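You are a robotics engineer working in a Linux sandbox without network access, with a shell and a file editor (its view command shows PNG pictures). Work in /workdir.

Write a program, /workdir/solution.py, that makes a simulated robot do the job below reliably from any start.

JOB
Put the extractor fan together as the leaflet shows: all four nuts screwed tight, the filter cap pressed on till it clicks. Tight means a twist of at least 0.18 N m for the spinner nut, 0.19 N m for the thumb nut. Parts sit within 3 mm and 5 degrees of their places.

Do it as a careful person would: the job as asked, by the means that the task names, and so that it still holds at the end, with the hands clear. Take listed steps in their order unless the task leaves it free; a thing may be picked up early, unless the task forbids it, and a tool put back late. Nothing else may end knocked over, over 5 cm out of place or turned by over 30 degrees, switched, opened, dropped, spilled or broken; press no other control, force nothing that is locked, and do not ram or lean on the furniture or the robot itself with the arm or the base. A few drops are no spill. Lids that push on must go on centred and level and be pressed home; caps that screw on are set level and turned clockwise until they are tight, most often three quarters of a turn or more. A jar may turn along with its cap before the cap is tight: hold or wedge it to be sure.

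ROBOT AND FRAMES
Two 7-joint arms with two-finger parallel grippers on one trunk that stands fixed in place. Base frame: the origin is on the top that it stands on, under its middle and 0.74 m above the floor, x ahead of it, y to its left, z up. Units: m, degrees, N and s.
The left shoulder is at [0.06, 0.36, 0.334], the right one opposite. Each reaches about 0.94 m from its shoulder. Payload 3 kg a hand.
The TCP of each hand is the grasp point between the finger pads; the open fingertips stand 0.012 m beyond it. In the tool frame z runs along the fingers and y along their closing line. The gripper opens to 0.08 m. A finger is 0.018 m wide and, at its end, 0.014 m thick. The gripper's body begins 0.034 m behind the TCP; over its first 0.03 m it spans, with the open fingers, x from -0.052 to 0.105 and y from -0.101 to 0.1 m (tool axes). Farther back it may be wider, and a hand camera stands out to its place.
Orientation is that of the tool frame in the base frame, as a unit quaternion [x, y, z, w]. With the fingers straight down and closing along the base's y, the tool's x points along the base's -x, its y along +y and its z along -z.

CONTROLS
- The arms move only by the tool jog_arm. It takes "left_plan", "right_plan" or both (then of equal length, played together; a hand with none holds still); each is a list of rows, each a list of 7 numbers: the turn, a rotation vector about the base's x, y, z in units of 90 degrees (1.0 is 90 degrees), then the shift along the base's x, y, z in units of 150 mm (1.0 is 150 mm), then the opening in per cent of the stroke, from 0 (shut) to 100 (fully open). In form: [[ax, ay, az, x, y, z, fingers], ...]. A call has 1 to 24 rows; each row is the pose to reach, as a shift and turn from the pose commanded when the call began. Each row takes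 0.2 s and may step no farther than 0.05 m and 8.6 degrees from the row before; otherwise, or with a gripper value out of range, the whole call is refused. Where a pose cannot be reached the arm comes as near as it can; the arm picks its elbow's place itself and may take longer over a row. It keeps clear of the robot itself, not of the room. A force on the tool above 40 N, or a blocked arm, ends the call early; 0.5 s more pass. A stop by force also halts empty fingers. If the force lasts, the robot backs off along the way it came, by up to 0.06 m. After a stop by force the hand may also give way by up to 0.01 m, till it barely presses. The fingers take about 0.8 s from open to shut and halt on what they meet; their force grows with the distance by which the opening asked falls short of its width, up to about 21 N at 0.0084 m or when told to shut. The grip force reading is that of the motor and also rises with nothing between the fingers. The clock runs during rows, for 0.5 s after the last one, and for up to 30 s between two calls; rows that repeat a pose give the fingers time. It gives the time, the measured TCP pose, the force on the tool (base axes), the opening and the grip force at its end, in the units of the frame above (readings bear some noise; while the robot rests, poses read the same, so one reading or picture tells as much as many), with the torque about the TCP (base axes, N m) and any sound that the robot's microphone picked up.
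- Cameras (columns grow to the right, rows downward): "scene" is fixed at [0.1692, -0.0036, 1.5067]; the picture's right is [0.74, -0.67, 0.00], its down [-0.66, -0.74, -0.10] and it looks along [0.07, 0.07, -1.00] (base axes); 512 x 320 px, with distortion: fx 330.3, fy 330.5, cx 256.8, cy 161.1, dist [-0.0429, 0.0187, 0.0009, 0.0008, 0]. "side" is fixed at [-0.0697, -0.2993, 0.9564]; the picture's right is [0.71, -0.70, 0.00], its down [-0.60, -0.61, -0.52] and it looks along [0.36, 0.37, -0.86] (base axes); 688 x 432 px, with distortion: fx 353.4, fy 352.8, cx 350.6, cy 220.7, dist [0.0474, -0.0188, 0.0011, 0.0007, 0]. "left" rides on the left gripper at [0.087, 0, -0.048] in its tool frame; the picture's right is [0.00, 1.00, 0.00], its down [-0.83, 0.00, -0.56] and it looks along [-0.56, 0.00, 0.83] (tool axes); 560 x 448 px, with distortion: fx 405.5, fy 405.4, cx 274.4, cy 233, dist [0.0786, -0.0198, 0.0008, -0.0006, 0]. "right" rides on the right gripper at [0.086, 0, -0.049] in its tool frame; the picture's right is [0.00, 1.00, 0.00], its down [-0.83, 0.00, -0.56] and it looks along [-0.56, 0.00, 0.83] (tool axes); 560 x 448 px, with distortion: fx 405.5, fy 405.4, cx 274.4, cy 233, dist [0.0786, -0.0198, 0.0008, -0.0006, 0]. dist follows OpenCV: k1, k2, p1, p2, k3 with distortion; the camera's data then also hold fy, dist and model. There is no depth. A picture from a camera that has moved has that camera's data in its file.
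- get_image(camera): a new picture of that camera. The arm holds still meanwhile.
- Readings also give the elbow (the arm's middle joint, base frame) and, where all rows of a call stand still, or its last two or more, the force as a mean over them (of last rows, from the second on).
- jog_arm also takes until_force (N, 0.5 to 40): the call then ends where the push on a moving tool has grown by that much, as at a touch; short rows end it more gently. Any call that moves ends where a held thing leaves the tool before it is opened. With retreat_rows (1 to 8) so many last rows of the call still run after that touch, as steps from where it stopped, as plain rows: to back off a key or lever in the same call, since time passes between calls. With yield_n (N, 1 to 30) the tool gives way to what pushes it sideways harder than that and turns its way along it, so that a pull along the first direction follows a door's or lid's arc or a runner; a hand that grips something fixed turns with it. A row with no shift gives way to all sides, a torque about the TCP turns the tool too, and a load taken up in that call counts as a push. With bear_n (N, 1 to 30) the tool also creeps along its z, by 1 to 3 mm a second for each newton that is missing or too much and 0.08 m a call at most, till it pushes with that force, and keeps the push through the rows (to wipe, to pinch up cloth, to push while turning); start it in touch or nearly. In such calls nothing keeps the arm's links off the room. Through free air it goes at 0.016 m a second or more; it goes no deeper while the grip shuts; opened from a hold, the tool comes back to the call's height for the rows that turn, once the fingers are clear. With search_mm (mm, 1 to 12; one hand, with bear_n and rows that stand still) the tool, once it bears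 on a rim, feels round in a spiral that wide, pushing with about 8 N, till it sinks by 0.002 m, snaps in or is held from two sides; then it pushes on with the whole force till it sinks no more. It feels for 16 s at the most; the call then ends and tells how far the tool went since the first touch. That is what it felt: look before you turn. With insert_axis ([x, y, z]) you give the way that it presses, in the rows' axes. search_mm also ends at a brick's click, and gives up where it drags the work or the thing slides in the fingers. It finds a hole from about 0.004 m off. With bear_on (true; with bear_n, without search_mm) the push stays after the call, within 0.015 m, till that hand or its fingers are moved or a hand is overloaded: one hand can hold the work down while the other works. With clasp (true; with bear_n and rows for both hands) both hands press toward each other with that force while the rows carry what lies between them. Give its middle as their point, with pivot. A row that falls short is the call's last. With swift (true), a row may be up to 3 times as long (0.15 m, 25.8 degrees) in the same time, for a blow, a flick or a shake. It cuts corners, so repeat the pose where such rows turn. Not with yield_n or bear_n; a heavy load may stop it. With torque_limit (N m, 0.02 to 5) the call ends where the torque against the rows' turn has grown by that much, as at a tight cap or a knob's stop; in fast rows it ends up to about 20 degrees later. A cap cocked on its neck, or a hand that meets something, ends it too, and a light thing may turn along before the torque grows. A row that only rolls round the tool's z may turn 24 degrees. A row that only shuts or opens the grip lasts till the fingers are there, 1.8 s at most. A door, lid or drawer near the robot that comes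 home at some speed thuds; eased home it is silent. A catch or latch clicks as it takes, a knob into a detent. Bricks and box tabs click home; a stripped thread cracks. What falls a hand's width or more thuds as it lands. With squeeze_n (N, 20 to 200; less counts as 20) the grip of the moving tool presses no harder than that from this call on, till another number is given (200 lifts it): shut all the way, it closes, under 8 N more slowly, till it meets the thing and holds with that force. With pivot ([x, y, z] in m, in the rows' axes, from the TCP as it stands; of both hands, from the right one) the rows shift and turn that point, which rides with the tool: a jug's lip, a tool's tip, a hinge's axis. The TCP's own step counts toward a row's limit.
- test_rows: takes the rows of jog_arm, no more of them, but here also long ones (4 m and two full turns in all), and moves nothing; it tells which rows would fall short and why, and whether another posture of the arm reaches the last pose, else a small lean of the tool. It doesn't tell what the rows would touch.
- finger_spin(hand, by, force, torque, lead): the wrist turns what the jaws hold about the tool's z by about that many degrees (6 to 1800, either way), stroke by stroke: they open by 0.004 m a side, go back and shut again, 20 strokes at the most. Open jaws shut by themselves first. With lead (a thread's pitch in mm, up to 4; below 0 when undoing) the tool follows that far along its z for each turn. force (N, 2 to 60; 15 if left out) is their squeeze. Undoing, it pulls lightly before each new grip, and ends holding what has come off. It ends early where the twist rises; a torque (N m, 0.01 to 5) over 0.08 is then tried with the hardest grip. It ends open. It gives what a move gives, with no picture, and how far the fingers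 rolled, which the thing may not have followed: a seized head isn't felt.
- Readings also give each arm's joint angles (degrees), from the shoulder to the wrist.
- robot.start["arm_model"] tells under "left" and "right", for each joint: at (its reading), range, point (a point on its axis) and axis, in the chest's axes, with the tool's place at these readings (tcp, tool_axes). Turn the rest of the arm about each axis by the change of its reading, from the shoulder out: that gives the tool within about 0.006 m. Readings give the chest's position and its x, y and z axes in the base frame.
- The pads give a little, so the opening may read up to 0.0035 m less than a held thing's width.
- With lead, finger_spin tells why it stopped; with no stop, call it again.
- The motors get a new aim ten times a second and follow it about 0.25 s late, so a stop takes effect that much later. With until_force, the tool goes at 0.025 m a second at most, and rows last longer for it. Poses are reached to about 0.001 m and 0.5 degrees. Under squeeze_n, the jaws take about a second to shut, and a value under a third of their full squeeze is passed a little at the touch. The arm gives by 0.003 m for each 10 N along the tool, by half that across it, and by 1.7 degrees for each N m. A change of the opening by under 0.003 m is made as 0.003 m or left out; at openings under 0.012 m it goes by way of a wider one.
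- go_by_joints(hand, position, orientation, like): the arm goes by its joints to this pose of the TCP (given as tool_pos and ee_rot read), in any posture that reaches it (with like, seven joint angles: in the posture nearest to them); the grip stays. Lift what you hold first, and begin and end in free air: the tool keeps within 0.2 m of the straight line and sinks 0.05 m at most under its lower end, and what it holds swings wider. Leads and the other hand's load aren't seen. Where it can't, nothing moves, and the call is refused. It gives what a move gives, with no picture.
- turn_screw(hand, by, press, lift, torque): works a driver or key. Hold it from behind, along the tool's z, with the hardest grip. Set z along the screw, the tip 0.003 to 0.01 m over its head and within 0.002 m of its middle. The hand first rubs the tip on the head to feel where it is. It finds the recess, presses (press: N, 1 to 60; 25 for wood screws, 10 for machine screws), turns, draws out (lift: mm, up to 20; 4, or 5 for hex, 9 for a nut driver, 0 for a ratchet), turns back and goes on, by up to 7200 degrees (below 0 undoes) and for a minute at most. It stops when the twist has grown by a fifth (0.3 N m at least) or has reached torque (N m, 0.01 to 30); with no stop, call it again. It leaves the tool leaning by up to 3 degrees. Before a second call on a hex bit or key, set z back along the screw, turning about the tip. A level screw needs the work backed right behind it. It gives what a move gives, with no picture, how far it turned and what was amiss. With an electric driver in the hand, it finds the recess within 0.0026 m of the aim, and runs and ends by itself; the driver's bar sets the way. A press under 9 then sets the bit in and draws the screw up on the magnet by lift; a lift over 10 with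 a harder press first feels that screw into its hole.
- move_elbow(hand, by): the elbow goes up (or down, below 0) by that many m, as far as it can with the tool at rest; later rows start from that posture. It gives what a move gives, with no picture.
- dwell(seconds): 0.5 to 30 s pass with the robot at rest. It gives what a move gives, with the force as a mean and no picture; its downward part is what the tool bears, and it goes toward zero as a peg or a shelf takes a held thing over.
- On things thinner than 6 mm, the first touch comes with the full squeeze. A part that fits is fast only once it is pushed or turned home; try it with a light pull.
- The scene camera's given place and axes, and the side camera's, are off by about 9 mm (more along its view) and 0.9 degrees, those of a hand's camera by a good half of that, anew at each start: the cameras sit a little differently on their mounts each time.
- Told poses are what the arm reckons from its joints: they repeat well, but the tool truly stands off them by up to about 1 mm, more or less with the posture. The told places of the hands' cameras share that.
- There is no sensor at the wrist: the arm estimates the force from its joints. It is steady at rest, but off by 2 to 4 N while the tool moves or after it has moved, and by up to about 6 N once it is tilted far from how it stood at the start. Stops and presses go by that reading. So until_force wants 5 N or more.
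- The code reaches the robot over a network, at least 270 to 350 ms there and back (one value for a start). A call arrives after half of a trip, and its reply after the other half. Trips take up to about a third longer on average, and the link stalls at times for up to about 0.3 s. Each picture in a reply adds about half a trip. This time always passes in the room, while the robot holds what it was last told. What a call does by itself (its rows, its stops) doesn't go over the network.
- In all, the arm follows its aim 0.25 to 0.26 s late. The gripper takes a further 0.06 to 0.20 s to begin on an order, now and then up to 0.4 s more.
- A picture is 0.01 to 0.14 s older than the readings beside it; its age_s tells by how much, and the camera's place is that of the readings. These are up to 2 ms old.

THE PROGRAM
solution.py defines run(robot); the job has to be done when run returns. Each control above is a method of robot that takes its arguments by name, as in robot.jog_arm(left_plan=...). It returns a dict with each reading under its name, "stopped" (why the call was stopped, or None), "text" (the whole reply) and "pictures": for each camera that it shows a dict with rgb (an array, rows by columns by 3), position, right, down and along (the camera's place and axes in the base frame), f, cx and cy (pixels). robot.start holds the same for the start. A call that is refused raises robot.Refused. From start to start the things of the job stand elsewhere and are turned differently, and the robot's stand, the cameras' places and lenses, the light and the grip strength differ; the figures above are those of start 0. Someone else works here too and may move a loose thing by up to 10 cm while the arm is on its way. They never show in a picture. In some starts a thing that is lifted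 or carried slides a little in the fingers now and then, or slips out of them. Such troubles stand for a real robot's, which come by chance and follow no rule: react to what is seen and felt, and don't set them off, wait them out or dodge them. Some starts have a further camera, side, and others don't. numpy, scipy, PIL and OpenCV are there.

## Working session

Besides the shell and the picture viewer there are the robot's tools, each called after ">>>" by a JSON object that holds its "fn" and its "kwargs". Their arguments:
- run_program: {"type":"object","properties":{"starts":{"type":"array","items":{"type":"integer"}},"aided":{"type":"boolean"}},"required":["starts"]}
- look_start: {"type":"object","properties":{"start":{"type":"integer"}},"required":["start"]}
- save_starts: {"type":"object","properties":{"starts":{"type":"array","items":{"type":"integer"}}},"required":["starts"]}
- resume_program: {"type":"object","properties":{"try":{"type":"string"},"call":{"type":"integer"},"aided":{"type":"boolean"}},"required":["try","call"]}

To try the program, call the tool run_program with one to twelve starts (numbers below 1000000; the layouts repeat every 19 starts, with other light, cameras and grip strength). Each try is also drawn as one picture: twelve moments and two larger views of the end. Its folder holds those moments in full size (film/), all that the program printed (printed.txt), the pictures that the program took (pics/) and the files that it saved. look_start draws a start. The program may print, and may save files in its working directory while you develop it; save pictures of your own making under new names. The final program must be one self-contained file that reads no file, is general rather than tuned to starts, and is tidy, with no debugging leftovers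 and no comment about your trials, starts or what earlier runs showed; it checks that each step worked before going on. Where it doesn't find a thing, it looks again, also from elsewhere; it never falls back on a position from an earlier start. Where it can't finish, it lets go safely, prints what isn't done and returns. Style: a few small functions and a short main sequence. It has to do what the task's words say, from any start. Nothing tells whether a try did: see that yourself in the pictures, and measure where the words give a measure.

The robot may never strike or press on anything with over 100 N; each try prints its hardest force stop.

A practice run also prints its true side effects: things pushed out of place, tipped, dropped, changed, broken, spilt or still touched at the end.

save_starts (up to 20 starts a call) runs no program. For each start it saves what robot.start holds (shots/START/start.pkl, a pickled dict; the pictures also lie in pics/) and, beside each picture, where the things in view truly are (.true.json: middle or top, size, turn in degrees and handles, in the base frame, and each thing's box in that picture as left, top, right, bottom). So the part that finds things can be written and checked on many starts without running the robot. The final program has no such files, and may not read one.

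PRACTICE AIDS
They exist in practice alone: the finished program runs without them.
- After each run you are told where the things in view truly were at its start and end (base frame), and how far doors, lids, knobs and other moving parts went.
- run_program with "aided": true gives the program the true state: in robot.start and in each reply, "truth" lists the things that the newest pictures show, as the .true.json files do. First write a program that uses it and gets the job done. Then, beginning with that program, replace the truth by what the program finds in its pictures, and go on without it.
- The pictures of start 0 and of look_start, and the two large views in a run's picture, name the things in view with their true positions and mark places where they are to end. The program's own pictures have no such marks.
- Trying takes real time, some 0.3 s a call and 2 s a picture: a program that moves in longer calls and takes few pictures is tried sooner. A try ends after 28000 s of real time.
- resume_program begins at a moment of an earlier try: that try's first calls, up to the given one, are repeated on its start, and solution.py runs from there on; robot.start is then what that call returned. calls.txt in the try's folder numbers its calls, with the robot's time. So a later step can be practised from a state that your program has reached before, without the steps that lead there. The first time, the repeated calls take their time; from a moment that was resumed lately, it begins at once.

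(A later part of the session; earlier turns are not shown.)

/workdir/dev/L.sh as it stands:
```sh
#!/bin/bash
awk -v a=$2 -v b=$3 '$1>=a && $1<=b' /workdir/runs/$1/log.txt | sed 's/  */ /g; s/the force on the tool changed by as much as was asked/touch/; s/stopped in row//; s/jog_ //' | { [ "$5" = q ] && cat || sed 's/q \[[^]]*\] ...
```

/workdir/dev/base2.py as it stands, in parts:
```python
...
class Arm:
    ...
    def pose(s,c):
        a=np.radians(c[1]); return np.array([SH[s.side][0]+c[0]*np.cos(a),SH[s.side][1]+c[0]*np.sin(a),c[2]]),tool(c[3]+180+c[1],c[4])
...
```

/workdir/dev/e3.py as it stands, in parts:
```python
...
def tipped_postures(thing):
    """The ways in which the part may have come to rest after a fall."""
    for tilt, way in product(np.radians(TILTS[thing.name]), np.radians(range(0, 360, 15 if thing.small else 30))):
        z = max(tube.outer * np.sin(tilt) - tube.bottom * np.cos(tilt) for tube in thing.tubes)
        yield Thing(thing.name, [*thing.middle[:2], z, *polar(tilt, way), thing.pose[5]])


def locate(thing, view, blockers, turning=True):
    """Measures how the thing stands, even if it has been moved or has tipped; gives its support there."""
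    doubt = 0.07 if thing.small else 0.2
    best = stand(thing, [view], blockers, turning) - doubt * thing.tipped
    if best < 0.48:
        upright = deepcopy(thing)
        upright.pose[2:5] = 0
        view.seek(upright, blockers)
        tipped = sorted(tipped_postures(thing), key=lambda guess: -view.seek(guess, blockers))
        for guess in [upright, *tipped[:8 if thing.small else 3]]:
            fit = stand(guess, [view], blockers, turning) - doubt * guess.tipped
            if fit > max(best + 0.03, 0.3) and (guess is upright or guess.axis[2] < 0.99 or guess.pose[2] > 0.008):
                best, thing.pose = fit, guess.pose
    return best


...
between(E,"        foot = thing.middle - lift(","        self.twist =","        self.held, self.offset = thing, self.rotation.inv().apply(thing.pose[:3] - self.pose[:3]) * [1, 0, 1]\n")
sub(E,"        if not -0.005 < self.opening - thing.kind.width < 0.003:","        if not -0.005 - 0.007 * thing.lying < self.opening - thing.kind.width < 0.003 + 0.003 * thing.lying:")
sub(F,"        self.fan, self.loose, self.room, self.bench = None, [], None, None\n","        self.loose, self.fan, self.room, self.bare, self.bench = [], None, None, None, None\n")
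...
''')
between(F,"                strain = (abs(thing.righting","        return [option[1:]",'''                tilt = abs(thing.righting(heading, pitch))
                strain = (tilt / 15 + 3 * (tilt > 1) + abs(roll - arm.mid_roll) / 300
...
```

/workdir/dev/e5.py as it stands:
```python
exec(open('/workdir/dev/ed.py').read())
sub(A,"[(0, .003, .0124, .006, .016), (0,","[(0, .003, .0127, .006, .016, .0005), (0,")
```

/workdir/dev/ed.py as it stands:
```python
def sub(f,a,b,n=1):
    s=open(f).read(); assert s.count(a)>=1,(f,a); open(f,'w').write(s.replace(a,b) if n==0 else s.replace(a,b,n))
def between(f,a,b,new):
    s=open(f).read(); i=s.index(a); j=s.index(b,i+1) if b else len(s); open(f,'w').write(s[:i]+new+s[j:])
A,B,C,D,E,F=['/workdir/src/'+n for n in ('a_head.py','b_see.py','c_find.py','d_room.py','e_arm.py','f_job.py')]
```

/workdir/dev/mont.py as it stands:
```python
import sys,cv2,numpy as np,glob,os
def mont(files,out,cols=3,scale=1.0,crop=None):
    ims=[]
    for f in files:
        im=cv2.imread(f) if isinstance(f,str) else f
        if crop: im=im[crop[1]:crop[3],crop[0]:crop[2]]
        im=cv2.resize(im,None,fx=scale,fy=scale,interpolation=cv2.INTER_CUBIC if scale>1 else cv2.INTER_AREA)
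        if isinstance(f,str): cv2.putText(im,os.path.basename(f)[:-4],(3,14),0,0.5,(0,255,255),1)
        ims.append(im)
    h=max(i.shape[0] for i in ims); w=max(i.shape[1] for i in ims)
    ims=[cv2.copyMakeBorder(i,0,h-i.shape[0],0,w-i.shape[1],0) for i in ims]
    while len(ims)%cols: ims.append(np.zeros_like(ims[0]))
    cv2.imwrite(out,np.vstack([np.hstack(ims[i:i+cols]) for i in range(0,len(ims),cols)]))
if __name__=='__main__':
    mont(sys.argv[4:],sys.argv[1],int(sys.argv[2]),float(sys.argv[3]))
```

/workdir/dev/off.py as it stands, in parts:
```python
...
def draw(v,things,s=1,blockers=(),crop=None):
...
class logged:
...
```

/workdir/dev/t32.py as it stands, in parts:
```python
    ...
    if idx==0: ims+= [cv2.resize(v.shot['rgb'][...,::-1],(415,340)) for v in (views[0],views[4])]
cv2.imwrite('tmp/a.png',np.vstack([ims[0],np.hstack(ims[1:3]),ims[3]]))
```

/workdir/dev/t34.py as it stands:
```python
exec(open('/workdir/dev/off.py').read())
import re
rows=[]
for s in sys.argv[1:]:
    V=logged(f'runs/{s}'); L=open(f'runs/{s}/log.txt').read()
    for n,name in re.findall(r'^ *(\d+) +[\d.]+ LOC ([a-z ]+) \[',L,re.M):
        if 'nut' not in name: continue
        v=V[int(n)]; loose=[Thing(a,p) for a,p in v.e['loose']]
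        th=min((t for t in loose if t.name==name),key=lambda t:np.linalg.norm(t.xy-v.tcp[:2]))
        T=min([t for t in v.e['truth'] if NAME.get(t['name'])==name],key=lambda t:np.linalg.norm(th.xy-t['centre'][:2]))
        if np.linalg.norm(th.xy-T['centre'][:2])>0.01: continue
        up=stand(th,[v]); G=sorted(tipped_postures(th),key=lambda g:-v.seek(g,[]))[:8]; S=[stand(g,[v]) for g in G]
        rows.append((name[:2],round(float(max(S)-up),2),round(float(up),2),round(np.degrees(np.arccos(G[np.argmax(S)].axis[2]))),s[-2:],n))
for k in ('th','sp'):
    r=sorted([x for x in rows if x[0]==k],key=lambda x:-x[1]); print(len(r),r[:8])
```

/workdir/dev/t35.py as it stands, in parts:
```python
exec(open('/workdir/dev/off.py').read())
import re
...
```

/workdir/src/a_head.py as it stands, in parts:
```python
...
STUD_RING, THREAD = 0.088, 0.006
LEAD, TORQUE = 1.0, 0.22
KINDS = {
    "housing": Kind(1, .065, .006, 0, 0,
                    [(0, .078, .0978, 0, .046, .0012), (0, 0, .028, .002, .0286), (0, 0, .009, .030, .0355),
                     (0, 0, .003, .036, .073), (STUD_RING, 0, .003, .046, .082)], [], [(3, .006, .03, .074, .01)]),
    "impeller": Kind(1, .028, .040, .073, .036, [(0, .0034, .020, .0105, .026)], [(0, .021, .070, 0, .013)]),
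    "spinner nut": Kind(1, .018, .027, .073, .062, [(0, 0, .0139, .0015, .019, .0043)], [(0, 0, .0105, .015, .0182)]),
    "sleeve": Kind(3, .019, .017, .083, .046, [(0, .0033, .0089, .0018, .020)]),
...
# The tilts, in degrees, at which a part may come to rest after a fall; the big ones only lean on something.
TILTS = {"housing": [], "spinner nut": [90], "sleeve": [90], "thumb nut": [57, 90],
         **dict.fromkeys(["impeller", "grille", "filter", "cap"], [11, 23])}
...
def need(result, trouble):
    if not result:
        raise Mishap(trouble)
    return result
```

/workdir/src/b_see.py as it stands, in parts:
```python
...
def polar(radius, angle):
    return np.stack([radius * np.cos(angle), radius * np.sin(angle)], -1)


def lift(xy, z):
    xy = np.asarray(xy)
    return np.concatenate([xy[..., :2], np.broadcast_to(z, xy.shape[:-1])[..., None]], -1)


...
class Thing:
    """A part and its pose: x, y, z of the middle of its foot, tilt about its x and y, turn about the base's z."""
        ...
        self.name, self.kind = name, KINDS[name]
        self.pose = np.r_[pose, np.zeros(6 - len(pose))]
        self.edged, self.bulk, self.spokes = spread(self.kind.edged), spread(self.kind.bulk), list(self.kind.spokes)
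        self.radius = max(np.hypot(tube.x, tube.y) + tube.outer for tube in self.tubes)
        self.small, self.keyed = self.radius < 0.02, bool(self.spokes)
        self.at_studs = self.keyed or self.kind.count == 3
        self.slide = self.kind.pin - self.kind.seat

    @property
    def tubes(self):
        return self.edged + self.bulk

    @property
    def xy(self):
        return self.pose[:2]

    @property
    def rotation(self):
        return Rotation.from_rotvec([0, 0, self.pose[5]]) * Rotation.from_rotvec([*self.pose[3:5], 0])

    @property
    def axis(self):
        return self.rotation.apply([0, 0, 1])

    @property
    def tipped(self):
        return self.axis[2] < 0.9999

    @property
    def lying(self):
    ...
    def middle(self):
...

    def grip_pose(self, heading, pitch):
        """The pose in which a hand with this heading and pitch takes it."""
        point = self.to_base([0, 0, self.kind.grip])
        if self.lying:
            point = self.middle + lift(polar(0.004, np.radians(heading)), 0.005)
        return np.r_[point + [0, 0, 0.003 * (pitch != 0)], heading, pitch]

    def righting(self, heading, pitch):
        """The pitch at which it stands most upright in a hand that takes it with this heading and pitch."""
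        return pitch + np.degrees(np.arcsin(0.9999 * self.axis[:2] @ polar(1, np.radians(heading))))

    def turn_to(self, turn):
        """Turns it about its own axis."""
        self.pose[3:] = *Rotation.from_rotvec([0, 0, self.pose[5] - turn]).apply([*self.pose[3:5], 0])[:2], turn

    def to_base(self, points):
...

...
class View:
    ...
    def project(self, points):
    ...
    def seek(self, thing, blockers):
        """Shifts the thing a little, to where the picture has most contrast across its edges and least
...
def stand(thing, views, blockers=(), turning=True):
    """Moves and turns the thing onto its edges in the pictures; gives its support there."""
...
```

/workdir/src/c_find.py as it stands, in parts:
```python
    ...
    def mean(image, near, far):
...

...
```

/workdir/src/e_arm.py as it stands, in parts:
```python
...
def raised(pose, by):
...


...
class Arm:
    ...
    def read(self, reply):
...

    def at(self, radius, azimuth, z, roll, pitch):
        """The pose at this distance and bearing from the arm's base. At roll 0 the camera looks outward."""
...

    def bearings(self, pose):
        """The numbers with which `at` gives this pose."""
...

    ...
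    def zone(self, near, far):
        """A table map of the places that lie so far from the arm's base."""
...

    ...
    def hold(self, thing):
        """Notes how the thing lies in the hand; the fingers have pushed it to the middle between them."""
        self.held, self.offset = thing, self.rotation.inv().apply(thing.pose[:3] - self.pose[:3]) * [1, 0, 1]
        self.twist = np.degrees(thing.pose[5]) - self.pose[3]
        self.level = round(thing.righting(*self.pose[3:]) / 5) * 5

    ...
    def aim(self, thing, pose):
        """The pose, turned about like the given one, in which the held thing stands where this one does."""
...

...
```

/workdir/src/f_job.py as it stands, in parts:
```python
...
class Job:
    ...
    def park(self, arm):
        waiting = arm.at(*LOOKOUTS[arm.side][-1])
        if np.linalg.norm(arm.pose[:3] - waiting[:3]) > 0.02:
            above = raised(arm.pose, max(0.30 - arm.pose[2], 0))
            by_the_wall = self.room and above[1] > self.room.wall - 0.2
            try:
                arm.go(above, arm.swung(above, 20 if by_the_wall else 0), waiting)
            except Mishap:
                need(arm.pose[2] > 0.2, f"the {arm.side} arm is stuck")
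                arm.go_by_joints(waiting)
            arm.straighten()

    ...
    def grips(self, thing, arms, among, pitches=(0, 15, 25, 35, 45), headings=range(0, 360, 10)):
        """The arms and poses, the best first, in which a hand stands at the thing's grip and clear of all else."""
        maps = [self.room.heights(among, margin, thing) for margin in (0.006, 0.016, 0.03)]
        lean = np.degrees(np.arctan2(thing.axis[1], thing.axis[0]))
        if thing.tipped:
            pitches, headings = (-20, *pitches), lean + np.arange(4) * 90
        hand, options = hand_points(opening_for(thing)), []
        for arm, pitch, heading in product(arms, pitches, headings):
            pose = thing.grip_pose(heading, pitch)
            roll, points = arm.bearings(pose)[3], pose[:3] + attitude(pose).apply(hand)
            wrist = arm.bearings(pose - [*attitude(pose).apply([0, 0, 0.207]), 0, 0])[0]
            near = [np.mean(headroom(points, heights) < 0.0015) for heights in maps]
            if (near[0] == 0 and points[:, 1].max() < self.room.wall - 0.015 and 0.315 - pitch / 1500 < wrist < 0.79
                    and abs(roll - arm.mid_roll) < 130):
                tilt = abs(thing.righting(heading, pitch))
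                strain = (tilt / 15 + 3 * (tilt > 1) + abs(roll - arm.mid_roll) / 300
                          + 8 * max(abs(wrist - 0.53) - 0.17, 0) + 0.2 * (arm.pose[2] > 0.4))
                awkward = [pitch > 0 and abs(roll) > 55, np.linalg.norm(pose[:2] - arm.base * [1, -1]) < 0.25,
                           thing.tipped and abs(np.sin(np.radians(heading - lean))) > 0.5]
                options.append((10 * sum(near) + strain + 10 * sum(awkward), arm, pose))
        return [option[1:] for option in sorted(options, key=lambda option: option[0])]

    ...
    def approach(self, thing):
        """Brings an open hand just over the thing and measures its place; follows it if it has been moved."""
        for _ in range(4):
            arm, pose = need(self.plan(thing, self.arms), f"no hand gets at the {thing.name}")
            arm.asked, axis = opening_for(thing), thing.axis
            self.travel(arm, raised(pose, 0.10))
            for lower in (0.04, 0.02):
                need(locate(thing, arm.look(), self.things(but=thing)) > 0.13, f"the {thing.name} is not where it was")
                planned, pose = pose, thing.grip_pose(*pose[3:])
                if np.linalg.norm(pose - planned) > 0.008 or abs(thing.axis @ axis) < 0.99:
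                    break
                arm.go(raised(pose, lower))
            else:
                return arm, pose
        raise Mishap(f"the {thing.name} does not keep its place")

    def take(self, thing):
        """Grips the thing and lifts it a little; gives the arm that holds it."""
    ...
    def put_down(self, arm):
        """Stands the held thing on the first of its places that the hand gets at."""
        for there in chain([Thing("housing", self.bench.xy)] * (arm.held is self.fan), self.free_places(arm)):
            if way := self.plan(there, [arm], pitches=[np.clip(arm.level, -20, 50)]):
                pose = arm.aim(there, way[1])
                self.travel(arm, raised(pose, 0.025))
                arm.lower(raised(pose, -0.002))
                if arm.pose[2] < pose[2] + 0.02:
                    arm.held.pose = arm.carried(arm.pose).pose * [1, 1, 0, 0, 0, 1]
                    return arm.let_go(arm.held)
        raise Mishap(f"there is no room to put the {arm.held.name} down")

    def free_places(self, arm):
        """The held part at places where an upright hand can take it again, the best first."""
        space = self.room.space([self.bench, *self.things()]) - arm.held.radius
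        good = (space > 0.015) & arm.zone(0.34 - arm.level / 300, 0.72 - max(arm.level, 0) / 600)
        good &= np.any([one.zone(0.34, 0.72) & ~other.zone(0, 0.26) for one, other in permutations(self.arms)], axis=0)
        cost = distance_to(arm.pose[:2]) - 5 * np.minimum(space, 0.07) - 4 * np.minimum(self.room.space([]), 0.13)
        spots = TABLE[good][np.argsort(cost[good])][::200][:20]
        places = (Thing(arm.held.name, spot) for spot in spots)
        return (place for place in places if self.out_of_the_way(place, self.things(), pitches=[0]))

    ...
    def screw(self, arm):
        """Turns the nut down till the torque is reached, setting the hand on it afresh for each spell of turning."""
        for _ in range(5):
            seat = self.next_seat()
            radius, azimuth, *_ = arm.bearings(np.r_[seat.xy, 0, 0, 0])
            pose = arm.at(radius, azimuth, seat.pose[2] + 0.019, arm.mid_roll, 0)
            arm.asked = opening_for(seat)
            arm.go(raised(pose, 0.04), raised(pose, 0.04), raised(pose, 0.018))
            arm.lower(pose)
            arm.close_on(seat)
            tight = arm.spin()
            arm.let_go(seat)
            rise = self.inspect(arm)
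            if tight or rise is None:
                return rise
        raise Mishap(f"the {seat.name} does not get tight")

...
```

```bash
cd /workdir; for s in 74 75; do echo == $s; awk '/INDUCED lay sleeve/{c++} c>=1' runs/026_start$s/log.txt | grep 'PLAN\|LOC [st]\|MISHAP\|passed its\|DONE' | awk '{$2=""; print}' | sed 's/array//; s/  */ /g' | cut -c1-135 | awk '/LOC/{if(p){p=0;next}else p=1} !/LOC/{p=0} {print}' | uniq -f1 | head -48; done
```

```text
== 74
231 PLAN sleeve ('left', ([ 0.334, -2.37 , 0.019, -47.63 , 0. ]))
234 LOC sleeve [ 0.3875 0.3536 0.0089 1.1107 1.1107 -0.0865] sup 0.79 n 109 err [-6.5 8.6] dz -9.9 tilt 90
235 PLAN sleeve ('left', ([ 0.332, -2.018, 0.017, -47.936, 45. ]))
237 LOC sleeve [ 0.3871 0.3537 0.0089 1.1107 1.1107 -0.0858] sup 0.58 n 96 err [-6.9 8.7] dz -9.9 tilt 90
244 PLAN sleeve ('left', ([ 0.554, 37.367, 0.022, -17.367, -20. ]))
249 PLAN sleeve ('left', ([ 0.553, 37.358, 0.019, -47.358, 0. ]))
251 LOC sleeve [ 0.4992 0.6952 -5.1458] sup 0.89 n 119 err [-0.8 0.2] dz -0.0 tilt 0
258 PLAN sleeve ('left', ([ 0.523, -58.405, 0.065, -51.595, 0. ]))
266 DONE 10 left
267 PLAN sleeve ('left', ([ 0.372, 11.087, 0.019, -51.087, 0. ]))
270 LOC sleeve [ 0.4249 0.4309 -0. ] sup 0.83 n 118 err [-0.1 -0.1] dz -0.0 tilt 0
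277 PLAN sleeve ('left', ([ 0.375, -62.737, 0.065, -47.263, 0. ]))
288 DONE 9 left
289 PLAN sleeve ('left', ([ 0.585, 25.991, 0.019, -75.991, 0. ]))
293 LOC sleeve [ 0.5856 0.6163 -0. ] sup 0.89 n 118 err [-0.4 0.3] dz -0.0 tilt 0
300 PLAN sleeve ('left', ([ 0.441, -43.043, 0.065, -46.957, 0. ]))
309 DONE 8 left
310 PLAN thumb nut ('left', ([ 0.553, -40.582, 0.016, -129.418, 0. ]))
313 LOC thumb nut [ 0.4806 -0.0003 0. ] sup 0.57 n 171 err [-0.4 -0.3] dz 0.0 tilt 0
320 PLAN thumb nut ('left', ([ 0.522, -58.499, 0.087, -51.501, 0. ]))
327 DONE 7 left
328 PLAN thumb nut ('left', ([ 0.667, -57.088, 0.016, -82.912, 0. ]))
331 LOC thumb nut [ 0.4235 -0.2003 0. ] sup 0.59 n 171 err [ 0.5 -0.3] dz 0.0 tilt 0
338 PLAN thumb nut ('left', ([ 0.372, -62.448, 0.087, -47.552, 0. ]))
345 DONE 6 left
353 PLAN thumb nut ('left', ([ 0.266, -83.454, 0.019, -46.546, 15. ]))
362 LOC thumb nut [ 0.0906 0.0951 -0. ] sup 0.57 n 163 err [-0.4 -0.9] dz -0.0 tilt 0
369 PLAN thumb nut ('left', ([ 0.291, -71.565, 0.019, 41.565, 15. ]))
377 PLAN thumb nut ('right', ([ 0.453, 78.261, 0.016, -78.261, 0. ]))
380 LOC thumb nut [0.1504 0.085 1.7447] sup 0.55 n 170 err [-0.6 1. ] dz 0.0 tilt 0
387 PLAN thumb nut ('right', ([ 0.529, 52.394, 0.087, 47.606, 0. ]))
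395 DONE 5 left
== 75
152 PLAN sleeve ('right', ([ 0.531, 72.224, 0.022, -82.224, -20. ]))
155 LOC sleeve [0.2207 0.1464 0. ] sup 0.83 n 130 err [-1.3 -0.6] dz 0.0 tilt 0
166 PLAN sleeve None
171 MISHAP there is no room to put the sleeve down
173 PLAN sleeve ('right', ([ 0.266, 76.068, 0.022, -36.068, 50. ]))
198 PLAN spinner nut ('right', ([ 0.412, 28.327, 0.018, 71.673, 0. ]))
202 LOC spinner nut [ 0.4176 -0.1572 0.0139 1.1107 1.1107 -0.0855] sup 0.61 n 142 err [-7.4 7.8] dz -9.9 tilt 90
205 PLAN spinner nut ('left', ([ 0.635, -55.287, 0.022, 5.39 , 35. ]))
208 LOC spinner nut [ 0.4183 -0.1579 0.0139 1.1107 1.1107 -0.0903] sup 0.61 n 119 err [-6.7 7.1] dz -9.9 tilt 90
215 PLAN spinner nut ('left', ([ 0.647, -55.327, 0.021, -94.673, -20. ]))
221 PLAN spinner nut ('left', ([ 0.647, -55.323, 0.018, -14.677, 0. ]))
223 LOC spinner nut [ 0.4224 -0.1754 -1.8184] sup 0.45 n 160 err [ 0.4 -1.4] dz 0.0 tilt 0
230 PLAN spinner nut ('left', ([ 0.441, -54.703, 0.08 , -45.297, 0. ]))
237 DONE 10 left
238 PLAN sleeve ('left', ([ 0.475, -82.504, 0.019, -107.496, 0. ]))
241 LOC sleeve [ 0.1298 -0.1052 0.0089 1.1107 -1.1107 -0.0824] sup 0.69 n 109 err [7.8 5.8] dz -9.9 tilt 90
242 PLAN sleeve ('left', ([ 0.48 , -82.327, 0.014, -147.396, 0. ]))
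244 LOC sleeve [ 0.1299 -0.1049 0.0089 1.1107 -1.1107 -0.0837] sup 0.65 n 80 err [7.9 6.1] dz -9.9 tilt 90
251 PLAN sleeve ('left', ([ 0.651, -56.652, 0.019, -23.348, 0. ]))
253 l jog_ {'until_force': 8} [ 0.4169 -0.1805 0.0131] w 0.0182 F [-3.5, 0.3, -1.5] q [ 77 48 -22 101 28 36 -40] ['stopped in row 12 (l
256 PLAN sleeve ('left', ([ 0.651, -56.703, 0.019, -23.297, 0. ]))
258 LOC sleeve [ 0.4288 -0.1832 0.0089 -1.1107 1.1107 2.5288] sup 0.70 n 80 err [11.8 0.8] dz -9.9 tilt 90
259 PLAN sleeve ('left', ([ 0.654, -56.374, 0.014, -113.736, 0. ]))
261 LOC sleeve [ 0.4279 -0.183 0.0089 -1.1107 1.1107 2.537 ] sup 0.80 n 109 err [10.9 1. ] dz -9.9 tilt 90
268 PLAN sleeve ('left', ([ 0.646, -55.72 , 0.022, -94.28 , -20. ]))
273 PLAN sleeve ('left', ([ 0.646, -55.7 , 0.019, -14.3 , 0. ]))
275 LOC sleeve [ 0.4236 -0.1749 0.0089 -1.1107 1.1107 2.8774] sup 0.59 n 110 err [10.6 4.1] dz -9.9 tilt 90
276 PLAN sleeve ('left', ([ 0.646, -56.404, 0.014, -93.734, 0. ]))
278 LOC sleeve [ 0.4225 -0.1748 0.0089 -1.1107 1.1107 2.8804] sup 0.80 n 109 err [9.5 4.2] dz -9.9 tilt 90
285 PLAN sleeve ('left', ([ 0.646, -55.72 , 0.022, -94.28 , -20. ]))
290 PLAN sleeve ('left', ([ 0.646, -55.68 , 0.019, -14.32 , 0. ]))
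292 LOC sleeve [ 0.423 -0.1757 0.0089 -1.1107 1.1107 2.8207] sup 0.63 n 110 err [10. 3.3] dz -9.9 tilt 90
293 PLAN sleeve ('left', ([ 0.646, -56.484, 0.014, -96.901, 0. ]))
295 LOC sleeve [ 0.422 -0.1758 0.0089 -1.1107 1.1107 2.8323] sup 0.80 n 109 err [9. 3.2] dz -9.9 tilt 90
302 PLAN sleeve ('left', ([ 0.646, -55.72 , 0.022, -94.28 , -20. ]))
306 MISHAP no upright hand gets at the sleeve
327 PLAN sleeve ('left', ([ 0.517, -60.018, 0.065, -59.982, 0. ]))
332 PLAN sleeve ('left', ([ 0.644, -56.983, 0.019, -23.017, 0. ]))
335 LOC sleeve [ 0.4236 -0.1753 0.0089 0.7854 -1.3603 -0.0041] sup 0.58 n 110 err [10.6 3.7] dz -9.9 tilt 90
336 PLAN sleeve ('left', ([ 0.647, -56.417, 0.014, -93.82 , 0. ]))
338 LOC sleeve [ 0.4224 -0.1754 0.0089 0.7854 -1.3603 0.0015] sup 0.81 n 109 err [9.4 3.6] dz -9.9 tilt 90
345 PLAN sleeve ('left', ([ 0.646, -55.72 , 0.022, -94.28 , -20. ]))
351 PLAN sleeve ('left', ([ 0.646, -55.743, 0.019, -14.257, 0. ]))
353 LOC sleeve [ 0.4224 -0.1754 0.0089 0.7854 -1.3603 0.002 ] sup 0.60 n 110 err [10.4 4.6] dz -9.9 tilt 90
354 PLAN sleeve ('left', ([ 0.646, -56.519, 0.014, -93.368, 0. ]))
356 LOC sleeve [ 0.4214 -0.1758 0.0089 0.7854 -1.3603 0.0099] sup 0.80 n 109 err [9.4 4.2] dz -9.9 tilt 90
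363 PLAN sleeve ('left', ([ 0.646, -55.72 , 0.022, -94.28 , -20. ]))
368 PLAN sleeve ('left', ([ 0.646, -55.707, 0.019, -14.293, 0. ]))
```

```bash
cd /workdir; bash dev/L.sh 026_start67 180 191 210 q | grep -v MISHAP; grep -B4 "passed its" runs/026_start75/log.txt | sed 's/  */ /g' | cut -c1-200; python3 - <<'E'
exec(open('/workdir/dev/off.py').read())
ims=[]
for s,ns in ((65,(181,183)),(78,(138,140,169,171)),(81,(190,192)),(75,(202,208,223,225))):
    V=logged(f'runs/026_start{s}')
    for n in ns:
        v=V[n]; t=[t for t in v.e['truth'] if t['name']=='spinner nut'][0]; u=v.project(np.array(t['centre']))
        im=cv2.getRectSubPix(np.ascontiguousarray(v.shot['rgb'][...,::-1]),(130,130),tuple(map(float,u))); im=cv2.resize(im,None,fx=2.5,fy=2.5,interpolation=cv2.INTER_CUBIC)
        cv2.putText(im,f"{s} {n} {t['tilt']}",(4,16),0,.6,(0,0,255),2); ims.append(im)
mont(ims,'tmp/a.png',4)
E
```

```text
 180 446.1 . r [0.246 0.1497 0.0221] w 0.0152 F [-1.6, 0.7, 2.3] q [ 27 41 33 132 -25 5 -43] 
 181 447.6 . r [0.2455 0.1497 0.0467] w 0.0152 F [-2.1, -0.4, 3.0] q [ 25 37 36 134 -24 7 -42] 
 182 447.6 test: right hand would fall short: row 3, 4 (row 3: the arm would meet the other arm; short by 0.014 m and 12.0 degrees; no clear posture reaches the last pose from here; it does with the tool turned
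 183 447.6 PLAN sleeve ('right', array([ 0.578, 70.186, 0.022, 29.814, 50. ]))
 184 452.1 . r [0.2564 0.1834 0.0394] w 0.0152 F [-0.9, 0.6, 0.3] q [ 69 60 11 71 -26 98 -13] 
 185 456.6 r {'until_force': 8} [0.2559 0.1844 0.0171] w 0.0152 F [-2.6, 0.1, 2.7] q [ 59 66 27 68 -38 102 -7] [' 15 (right hand): touch']
 186 457.9 . r [0.2559 0.1844 0.017 ] w 0.0355 F [-2.5, 0.1, 1.9] q [ 59 66 27 68 -38 102 -7] 
 187 459.9 . r [0.2563 0.1841 0.0869] w 0.0355 F [-1.6, -0.6, -0.2] q [ 43 73 58 69 -60 119 2] 
 188 459.9 INDUCED lay sleeve
 189 462.0 . r [0.2557 0.1837 0.1108] w 0.0355 F [0.5, -0.9, 0.7] q [ 37 88 85 68 -82 135 7] 
 190 463.1 . r [0.2559 0.1838 0.1109] w 0.0355 F [0.6, -0.7, 0.8] q [ 37 88 85 68 -82 135 7] 
 191 464.1 . r [0.2558 0.1837 0.1109] w 0.0355 F [0.5, -0.8, 0.8] q [ 37 88 85 68 -82 135 7] 

 249 543.2 . l jog_ [ 0.1239 -0.1147 0.0132] w 0.0182 F [-1.0, 1.5, -2.7] q [ 79 28 2 138 -5 14 -144] 
 250 544.6 . l jog_ [ 0.1237 -0.1141 0.0386] w 0.0182 F [-0.9, 0.8, -3.1] q [ 78 24 3 140 -4 16 -144] 
 251 544.6 PLAN sleeve ('left', array([ 0.651, -56.652, 0.019, -23.348, 0. ]))
 252 550.9 . l jog_ [ 0.4175 -0.1804 0.03 ] w 0.0182 F [-1.9, 1.2, -2.9] q [ 78 46 -22 102 27 37 -41] 
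 253 554.0 l jog_ {'until_force': 8} [ 0.4169 -0.1805 0.0131] w 0.0182 F [-3.5, 0.3, -1.5] q [ 77 48 -22 101 28 36 -40] ['stopped in row 12 (left hand): the force on the tool passed its limit at 40 N 
```

View /workdir/tmp/a.png

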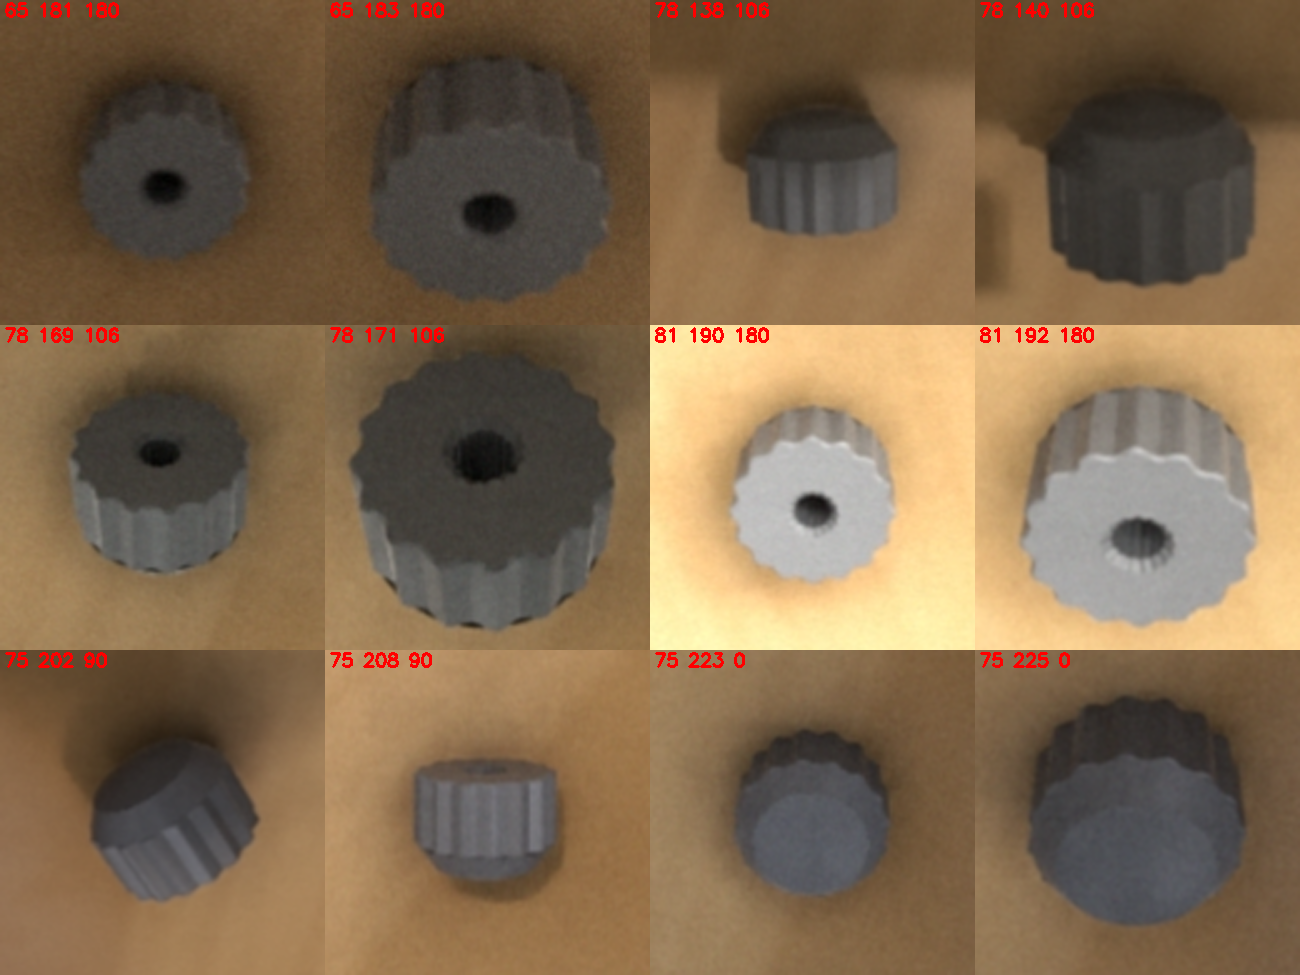

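```bash
cd /workdir; cat > dev/e6.py <<'E'
exec(open('/workdir/dev/ed.py').read())
sub(A,'''[(0, 0, .0139, .0015, .019, .0043)], [(0, 0, .0105, .015, .0182)]),''','''[(0, 0, .0139, .0015, .019, .0043), (0, 0, .003, .0015, .0015)],
                        [(0, 0, .0105, .015, .0182)]),''')
sub(A,'"spinner nut": [90], "sleeve": [90], "thumb nut": [57, 90],','"spinner nut": [90, 106, 179], "sleeve": [90], "thumb nut": [57, 90, 179],')
between(B,"    @property\n    def tipped","    @property\n    def middle",'''    @property
    def tilt(self):
        return np.degrees(np.hypot(*self.pose[3:5]))

    @property
    def lean(self):
        """The heading toward which it is tilted."""
        return np.degrees(np.arctan2(self.axis[1], self.axis[0]))

    @property
    def tipped(self):
        return self.tilt > 0.8

''')
between(B,"        if self.lying:\n","        return np.r_[point",'''        if self.tilt > 60:
            point = lift(self.middle[:2] + polar(0.004, np.radians(heading)), max(self.middle[2] + 0.005, 0.014))
''')
between(B,"        return pitch + np.degrees(np.arcsin","\n    def turn_to","        return pitch + self.tilt * np.cos(np.radians(heading - self.lean))\n")
sub(C,"        z = max(tube.outer * np.sin(tilt) - tube.bottom * np.cos(tilt) for tube in thing.tubes)\n",
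"""        z = max(radius * np.sin(tilt) - height * np.cos(tilt) for *_, outer, bottom, top, bevel in thing.tubes
                for radius, height in ((outer, bottom), (outer, top - bevel), (outer - bevel, top)))
""")
sub(C,"guess.axis[2] < 0.99 or","guess.tilt > 8 or")
sub(E,"        if not -0.005 - 0.007 * thing.lying < self.opening - thing.kind.width < 0.003 + 0.003 * thing.lying:",
"        play = 0.007 * (thing.tilt > 60)\n        if not -0.005 - play < self.opening - thing.kind.width < 0.003 + play:")
sub(E,"        self.level = round(thing.righting(*self.pose[3:]) / 5) * 5","        self.level = np.clip(round(thing.righting(*self.pose[3:]) / 5) * 5, *PITCH_RANGE)")
sub(A,"LEAD, TORQUE = 1.0, 0.22\n","LEAD, TORQUE = 1.0, 0.22\nPITCH_RANGE = (-20, 50)\n")
between(F,"        lean = np.degrees(np.arctan2(thing.axis[1]","        hand, options",'''        if thing.tipped:
            pitches, headings = (PITCH_RANGE[0], *pitches), thing.lean + np.arange(4) * 90
''')
between(F,"                tilt = abs(thing.righting","        return [option[1:]",'''                level = np.clip(thing.righting(heading, pitch), *PITCH_RANGE)
                strain = (abs(level) / 15 + 3 * (abs(level) > 1) - abs(level - pitch) / 3 + abs(roll - arm.mid_roll) / 300
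                          + 8 * max(abs(wrist - 0.53) - 0.17, 0) + 0.2 * (arm.pose[2] > 0.4))
                awkward = [abs(roll) > 55 and (pitch > 0 or bool(arm.held and arm.held.tipped)),
                           np.linalg.norm(pose[:2] - arm.base * [1, -1]) < 0.25]
                options.append((10 * sum(near) + strain + 10 * sum(awkward), arm, pose))
''')
sub(F,"pitches=[np.clip(arm.level, -20, 50)]):\n                pose = arm.aim(there, way[1])\n","pitches=[arm.level]):\n                pose = arm.aim(there, way[1])\n                pose[2] = max(pose[2], 0.016)\n")
sub(F,"arm.zone(0.34 - arm.level / 300, 0.72 - max(arm.level, 0) / 600)","arm.zone(0.34 - arm.level / 300, 0.56 if arm.held.tipped else 0.72 - arm.level / 300)")
sub(F,"            above = raised(arm.pose, max(0.30 - arm.pose[2], 0))\n","""            radius, azimuth, z, roll, pitch = arm.bearings(arm.pose)
            above = arm.at(np.clip(radius, 0.34, 0.65), azimuth, max(z, 0.30), roll, min(pitch, 25))
""")
sub(F,"""                need(arm.pose[2] > 0.2, f"the {arm.side} arm is stuck")\n""","")
sub(F,"        for _ in range(4):\n            arm = self.take(need(part","        for _ in range(5):\n            arm = self.take(need(part")
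E
python3 dev/e6.py; grep -n "lying" src/*.py; cat > dev/t36.py <<'E'
exec(open('/workdir/dev/off.py').read())
import time
for s,ns in ((65,(181,183)),(78,(138,140,169,171)),(81,(190,192)),(75,(202,208,223,225))):
    V=logged(f'runs/026_start{s}')
    for n in ns:
        v=V[n]; t=[t for t in v.e['truth'] if t['name']=='spinner nut'][0]
        th=Thing('spinner nut',np.add(t['centre'][:2],[.002,-.002])); up=stand(deepcopy(th),[v]); t0=time.time(); r=locate(th,v,[])
        print(s,n,t['tilt'],'->',round(th.tilt),round(th.lean),f'up {up:.2f} fit {r:.2f}',((th.to_base([0,0,.0095])-t['centre'])*1000).round(1),round(time.time()-t0,1))
E
(timeout 570 python3 dev/t34.py 025_start{65,67,68,71,72,75} > tmp/a.txt 2>&1 & python3 dev/t36.py; timeout 500 python3 dev/t34.py 025_start{76,78,79,80} 022_start{61,62,64,66,73} > tmp/b.txt 2>&1; wait); cat tmp/a.txt tmp/b.txt
```

```text
65 181 180 -> 0 -40 up 0.12 fit 0.12 [ 2.9 -2.8 -0.5] 0.7
65 183 180 -> 0 -38 up 0.06 fit 0.06 [ 2.7 -3.2 -0.5] 0.8
78 138 106 -> 0 -142 up 0.09 fit 0.09 [ 2.5 -3.1 -4.5] 0.6
78 140 106 -> 106 -69 up 0.06 fit 0.42 [-2.4  1.3  0.8] 0.8
78 169 106 -> 106 -66 up 0.26 fit 0.37 [-0.6  0.4  0.8] 0.7
78 171 106 -> 106 -68 up 0.14 fit 0.43 [-0.1 -0.1  0.8] 0.8
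81 190 180 -> 179 121 up 0.47 fit 0.59 [-0.  -0.9 -0.3] 0.7
81 192 180 -> 179 92 up 0.34 fit 0.49 [-0.5 -2.1 -0.3] 0.7
75 202 90 -> 90 -50 up 0.09 fit 0.54 [-1.3  0.5 -0.1] 0.6
75 208 90 -> 90 -50 up 0.26 fit 0.51 [-0.6 -0.2 -0.1] 0.5
75 223 0 -> 0 142 up 0.45 fit 0.45 [ 0.4 -1.4 -0.5] 0.6
75 225 0 -> 0 54 up 0.50 fit 0.50 [ 0.5 -1.5 -0.5] 0.0
78 [('th', -0.1, 0.37, 90, '65', '59'), ('th', -0.1, 0.58, 57, '71', '338'), ('th', -0.12, 0.53, 57, '68', '137'), ('th', -0.12, 0.62, 57, '71', '72'), ('th', -0.12, 0.46, 179, '75', '479'), ('th', -0.13, 0.51, 179, '67', '58'), ('th', -0.13, 0.49, 57, '71', '396'), ('th', -0.13, 0.57, 90, '75', '120')]
18 [('sp', 0.07, 0.2, 179, '65', '123'), ('sp', -0.01, 0.37, 179, '65', '121'), ('sp', -0.01, 0.45, 179, '67', '87'), ('sp', -0.01, 0.35, 179, '72', '195'), ('sp', -0.02, 0.34, 179, '65', '139'), ('sp', -0.02, 0.46, 179, '75', '167'), ('sp', -0.03, 0.35, 179, '68', '252'), ('sp', -0.06, 0.46, 179, '68', '250')]
80 [('th', -0.04, 0.46, 90, '79', '323'), ('th', -0.1, 0.51, 90, '61', '344'), ('th', -0.11, 0.49, 90, '64', '343'), ('th', -0.12, 0.64, 57, '78', '235'), ('th', -0.12, 0.55, 57, '80', '335'), ('th', -0.12, 0.5, 90, '61', '262'), ('th', -0.12, 0.62, 57, '64', '341'), ('th', -0.13, 0.56, 90, '76', '302')]
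19 [('sp', -0.01, 0.32, 179, '80', '161'), ('sp', -0.02, 0.33, 179, '66', '125'), ('sp', -0.03, 0.42, 179, '61', '124'), ('sp', -0.07, 0.31, 179, '76', '114'), ('sp', -0.08, 0.47, 179, '76', '112'), ('sp', -0.08, 0.39, 179, '79', '106'), ('sp', -0.08, 0.39, 179, '61', '126'), ('sp', -0.08, 0.51, 179, '62', '141')]
```

```bash
cd /workdir; cat > dev/t37.py <<'E'
exec(open('/workdir/dev/off.py').read())
import re
D=[]
for s in [f'025_start{k}' for k in (65,67,68,71,72,75,76,78,79,80)]+['022_start66','022_start73']:
    V=logged(f'runs/{s}'); L=open(f'runs/{s}/log.txt').read()
    for n,x,y in re.findall(r'^ *(\d+) +[\d.]+ LOC spinner nut \[ *([-\d.]+) +([-\d.]+)',L,re.M)[:2]:
        D.append((V[int(n)],[float(x),float(y)]))
Ly=[]
for s,ns,lean in ((65,(181,183),0),(78,(138,140,169,171),-68),(81,(190,192),0),(75,(202,208),-50)):
    V=logged(f'runs/026_start{s}')
    for n in ns:
        v=V[n]; t=[t for t in v.e['truth'] if t['name']=='spinner nut'][0]; Ly.append((v,t,lean))
def ev(outer=.0139,bottom=.0015,top=.019,bevel=.0043,hole=.003,show=0):
    KINDS['spinner nut']=KINDS['spinner nut']._replace(edged=[(0,0,outer,bottom,top,bevel),(0,0,hole,bottom,bottom)])
    S=[]
    for v,p in D: th=Thing('spinner nut',p); stand(th,[v]); S.append(stand(th,[v]))
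    l=[]; ims=[]
    for v,t,lean in Ly:
        th=min((g for g in tipped_postures(Thing('spinner nut',[0,0])) if abs(g.tilt-t['tilt'])<3),key=lambda g:abs(g.lean-lean))
        th.pose[:2]+=np.array(t['centre'][:2])-th.to_base([0,0,.0095])[:2]; stand(th,[v]); l.append(stand(th,[v])); ims.append(draw(v,[th],3,crop=110))
    if show: mont(ims,'tmp/a.png',5)
    print((outer,bottom,top,bevel,hole),np.percentile(S,[5,50]).round(2),np.mean(l).round(2),np.round(l,2))
ev(show=1)
for k,vals in dict(outer=(.0135,.0137,.0141),bottom=(0,.0007),top=(.0185,.0195),bevel=(.004,.0047,.005),hole=(.0034,.0038)).items():
    for x in vals: ev(**{k:x})
E
python3 dev/t37.py
```

```text
(0.0139, 0.0015, 0.019, 0.0043, 0.003) [0.2  0.37] 0.49 [0.31 0.3  0.52 0.49 0.43 0.49 0.62 0.58 0.61 0.58]
(0.0135, 0.0015, 0.019, 0.0043, 0.003) [0.18 0.36] 0.41 [0.23 0.24 0.4  0.33 0.44 0.44 0.56 0.4  0.46 0.55]
(0.0137, 0.0015, 0.019, 0.0043, 0.003) [0.2  0.38] 0.46 [0.26 0.28 0.48 0.39 0.46 0.45 0.63 0.48 0.56 0.59]
(0.0141, 0.0015, 0.019, 0.0043, 0.003) [0.17 0.35] 0.45 [0.33 0.29 0.49 0.48 0.37 0.36 0.55 0.61 0.57 0.51]
(0.0139, 0, 0.019, 0.0043, 0.003) [0.19 0.33] 0.41 [0.32 0.27 0.38 0.39 0.41 0.41 0.51 0.51 0.47 0.48]
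(0.0139, 0.0007, 0.019, 0.0043, 0.003) [0.2  0.35] 0.43 [0.31 0.27 0.39 0.43 0.43 0.43 0.54 0.51 0.49 0.56]
(0.0139, 0.0015, 0.0185, 0.0043, 0.003) [0.2  0.39] 0.5 [0.3  0.31 0.49 0.45 0.46 0.54 0.66 0.55 0.61 0.62]
(0.0139, 0.0015, 0.0195, 0.0043, 0.003) [0.19 0.36] 0.46 [0.31 0.27 0.45 0.46 0.43 0.44 0.57 0.56 0.53 0.54]
(0.0139, 0.0015, 0.019, 0.004, 0.003) [0.2  0.39] 0.47 [0.3  0.28 0.46 0.49 0.43 0.46 0.6  0.56 0.6  0.53]
(0.0139, 0.0015, 0.019, 0.0047, 0.003) [0.19 0.36] 0.51 [0.31 0.32 0.54 0.48 0.46 0.53 0.65 0.58 0.58 0.61]
(0.0139, 0.0015, 0.019, 0.005, 0.003) [0.19 0.36] 0.49 [0.31 0.31 0.49 0.45 0.46 0.54 0.65 0.56 0.55 0.58]
(0.0139, 0.0015, 0.019, 0.0043, 0.0034) [0.2  0.37] 0.49 [0.28 0.28 0.52 0.49 0.43 0.48 0.61 0.57 0.61 0.58]
(0.0139, 0.0015, 0.019, 0.0043, 0.0038) [0.2  0.37] 0.48 [0.25 0.27 0.52 0.49 0.44 0.49 0.58 0.56 0.61 0.58]
```

View /workdir/tmp/a.png

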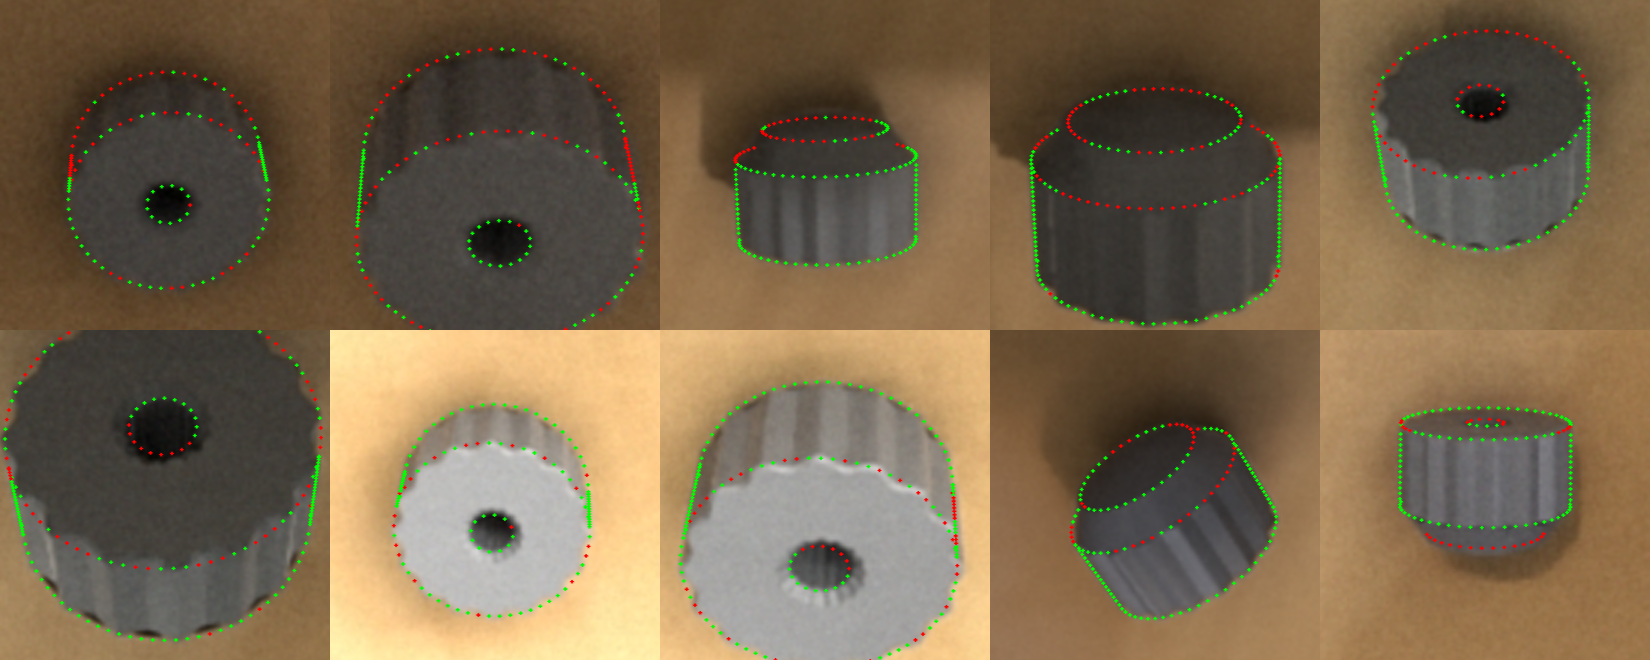

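```bash
cd /workdir; cat > dev/t38.py <<'E'
exec(open('/workdir/dev/off.py').read())
for s,n,name in (('026_start78',138,'spinner nut'),('026_start65',181,'spinner nut'),('026_start75',202,'spinner nut'),('025_start67',587,'thumb nut')):
    v=logged('runs/'+s)[n]; t=max([t for t in v.e['truth'] if t['name']==name],key=lambda t:t['tilt'])
    th=Thing(name,np.add(t['centre'][:2],[.002,-.002])); R=[]
    for g in tipped_postures(th):
        c=v.seek(g,[]); e=np.linalg.norm(g.middle[:2]-t['centre'][:2]); f=stand(g,[v]); R.append((round(float(c),2),round(g.tilt),round(g.lean),round(float(f),2),round(e*1000)))
    R.sort(reverse=True); print(R[:9]); print('   best',[(i,r) for i,r in sorted(enumerate(R),key=lambda x:-x[1][3])[:4]])
E
python3 dev/t38.py
```

```text
[(0.62, 90, 112, 0.26, 3), (0.61, 179, 165, 0.22, 2), (0.61, 179, 120, 0.22, 2), (0.61, 179, 60, 0.23, 2), (0.61, 179, 30, 0.23, 2), (0.6, 179, 150, 0.23, 2), (0.6, 179, 75, 0.24, 2), (0.6, 179, 45, 0.23, 2), (0.6, 179, -120, 0.22, 2)]
   best [(21, (0.59, 106, -68, 0.52, 2)), (31, (0.53, 106, -68, 0.51, 3)), (70, (0.32, 106, -69, 0.47, 3)), (9, (0.6, 90, -67, 0.29, 1))]
[(0.76, 179, 120, 0.3, 0), (0.75, 179, 90, 0.31, 0), (0.75, 179, 75, 0.31, 0), (0.75, 179, 45, 0.31, 0), (0.75, 179, 30, 0.31, 0), (0.75, 179, -30, 0.31, 0), (0.74, 179, 165, 0.31, 0), (0.74, 179, 15, 0.31, 0), (0.74, 179, -15, 0.31, 0)]
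   best [(15, (0.73, 179, -105, 0.32, 0)), (19, (0.72, 179, -135, 0.32, 0)), (21, (0.71, 179, -120, 0.32, 0)), (1, (0.75, 179, 90, 0.31, 0))]
[(0.79, 90, -50, 0.61, 1), (0.72, 179, -75, 0.29, 3), (0.72, 90, 129, 0.46, 5), (0.71, 179, 165, 0.28, 3), (0.71, 179, 105, 0.29, 3), (0.71, 179, 60, 0.29, 2), (0.71, 179, -15, 0.29, 3), (0.7, 179, 135, 0.28, 3), (0.7, 179, 120, 0.28, 2)]
   best [(0, (0.79, 90, -50, 0.61, 1)), (48, (0.45, 90, -50, 0.61, 1)), (29, (0.62, 90, -50, 0.6, 1)), (2, (0.72, 90, 129, 0.46, 5))]
[(0.71, 90, 89, 0.63, 3), (0.68, 90, -91, 0.49, 3), (0.63, 57, 18, 0.28, 1), (0.62, 57, -12, 0.39, 2), (0.62, 57, -21, 0.38, 4), (0.61, 57, 72, 0.34, 1), (0.58, 57, -25, 0.36, 4), (0.57, 179, -134, 0.41, 2), (0.56, 57, 49, 0.39, 5)]
   best [(0, (0.71, 90, 89, 0.63, 3)), (1, (0.68, 90, -91, 0.49, 3)), (25, (0.49, 179, -30, 0.42, 2)), (29, (0.48, 179, -15, 0.42, 2))]
```

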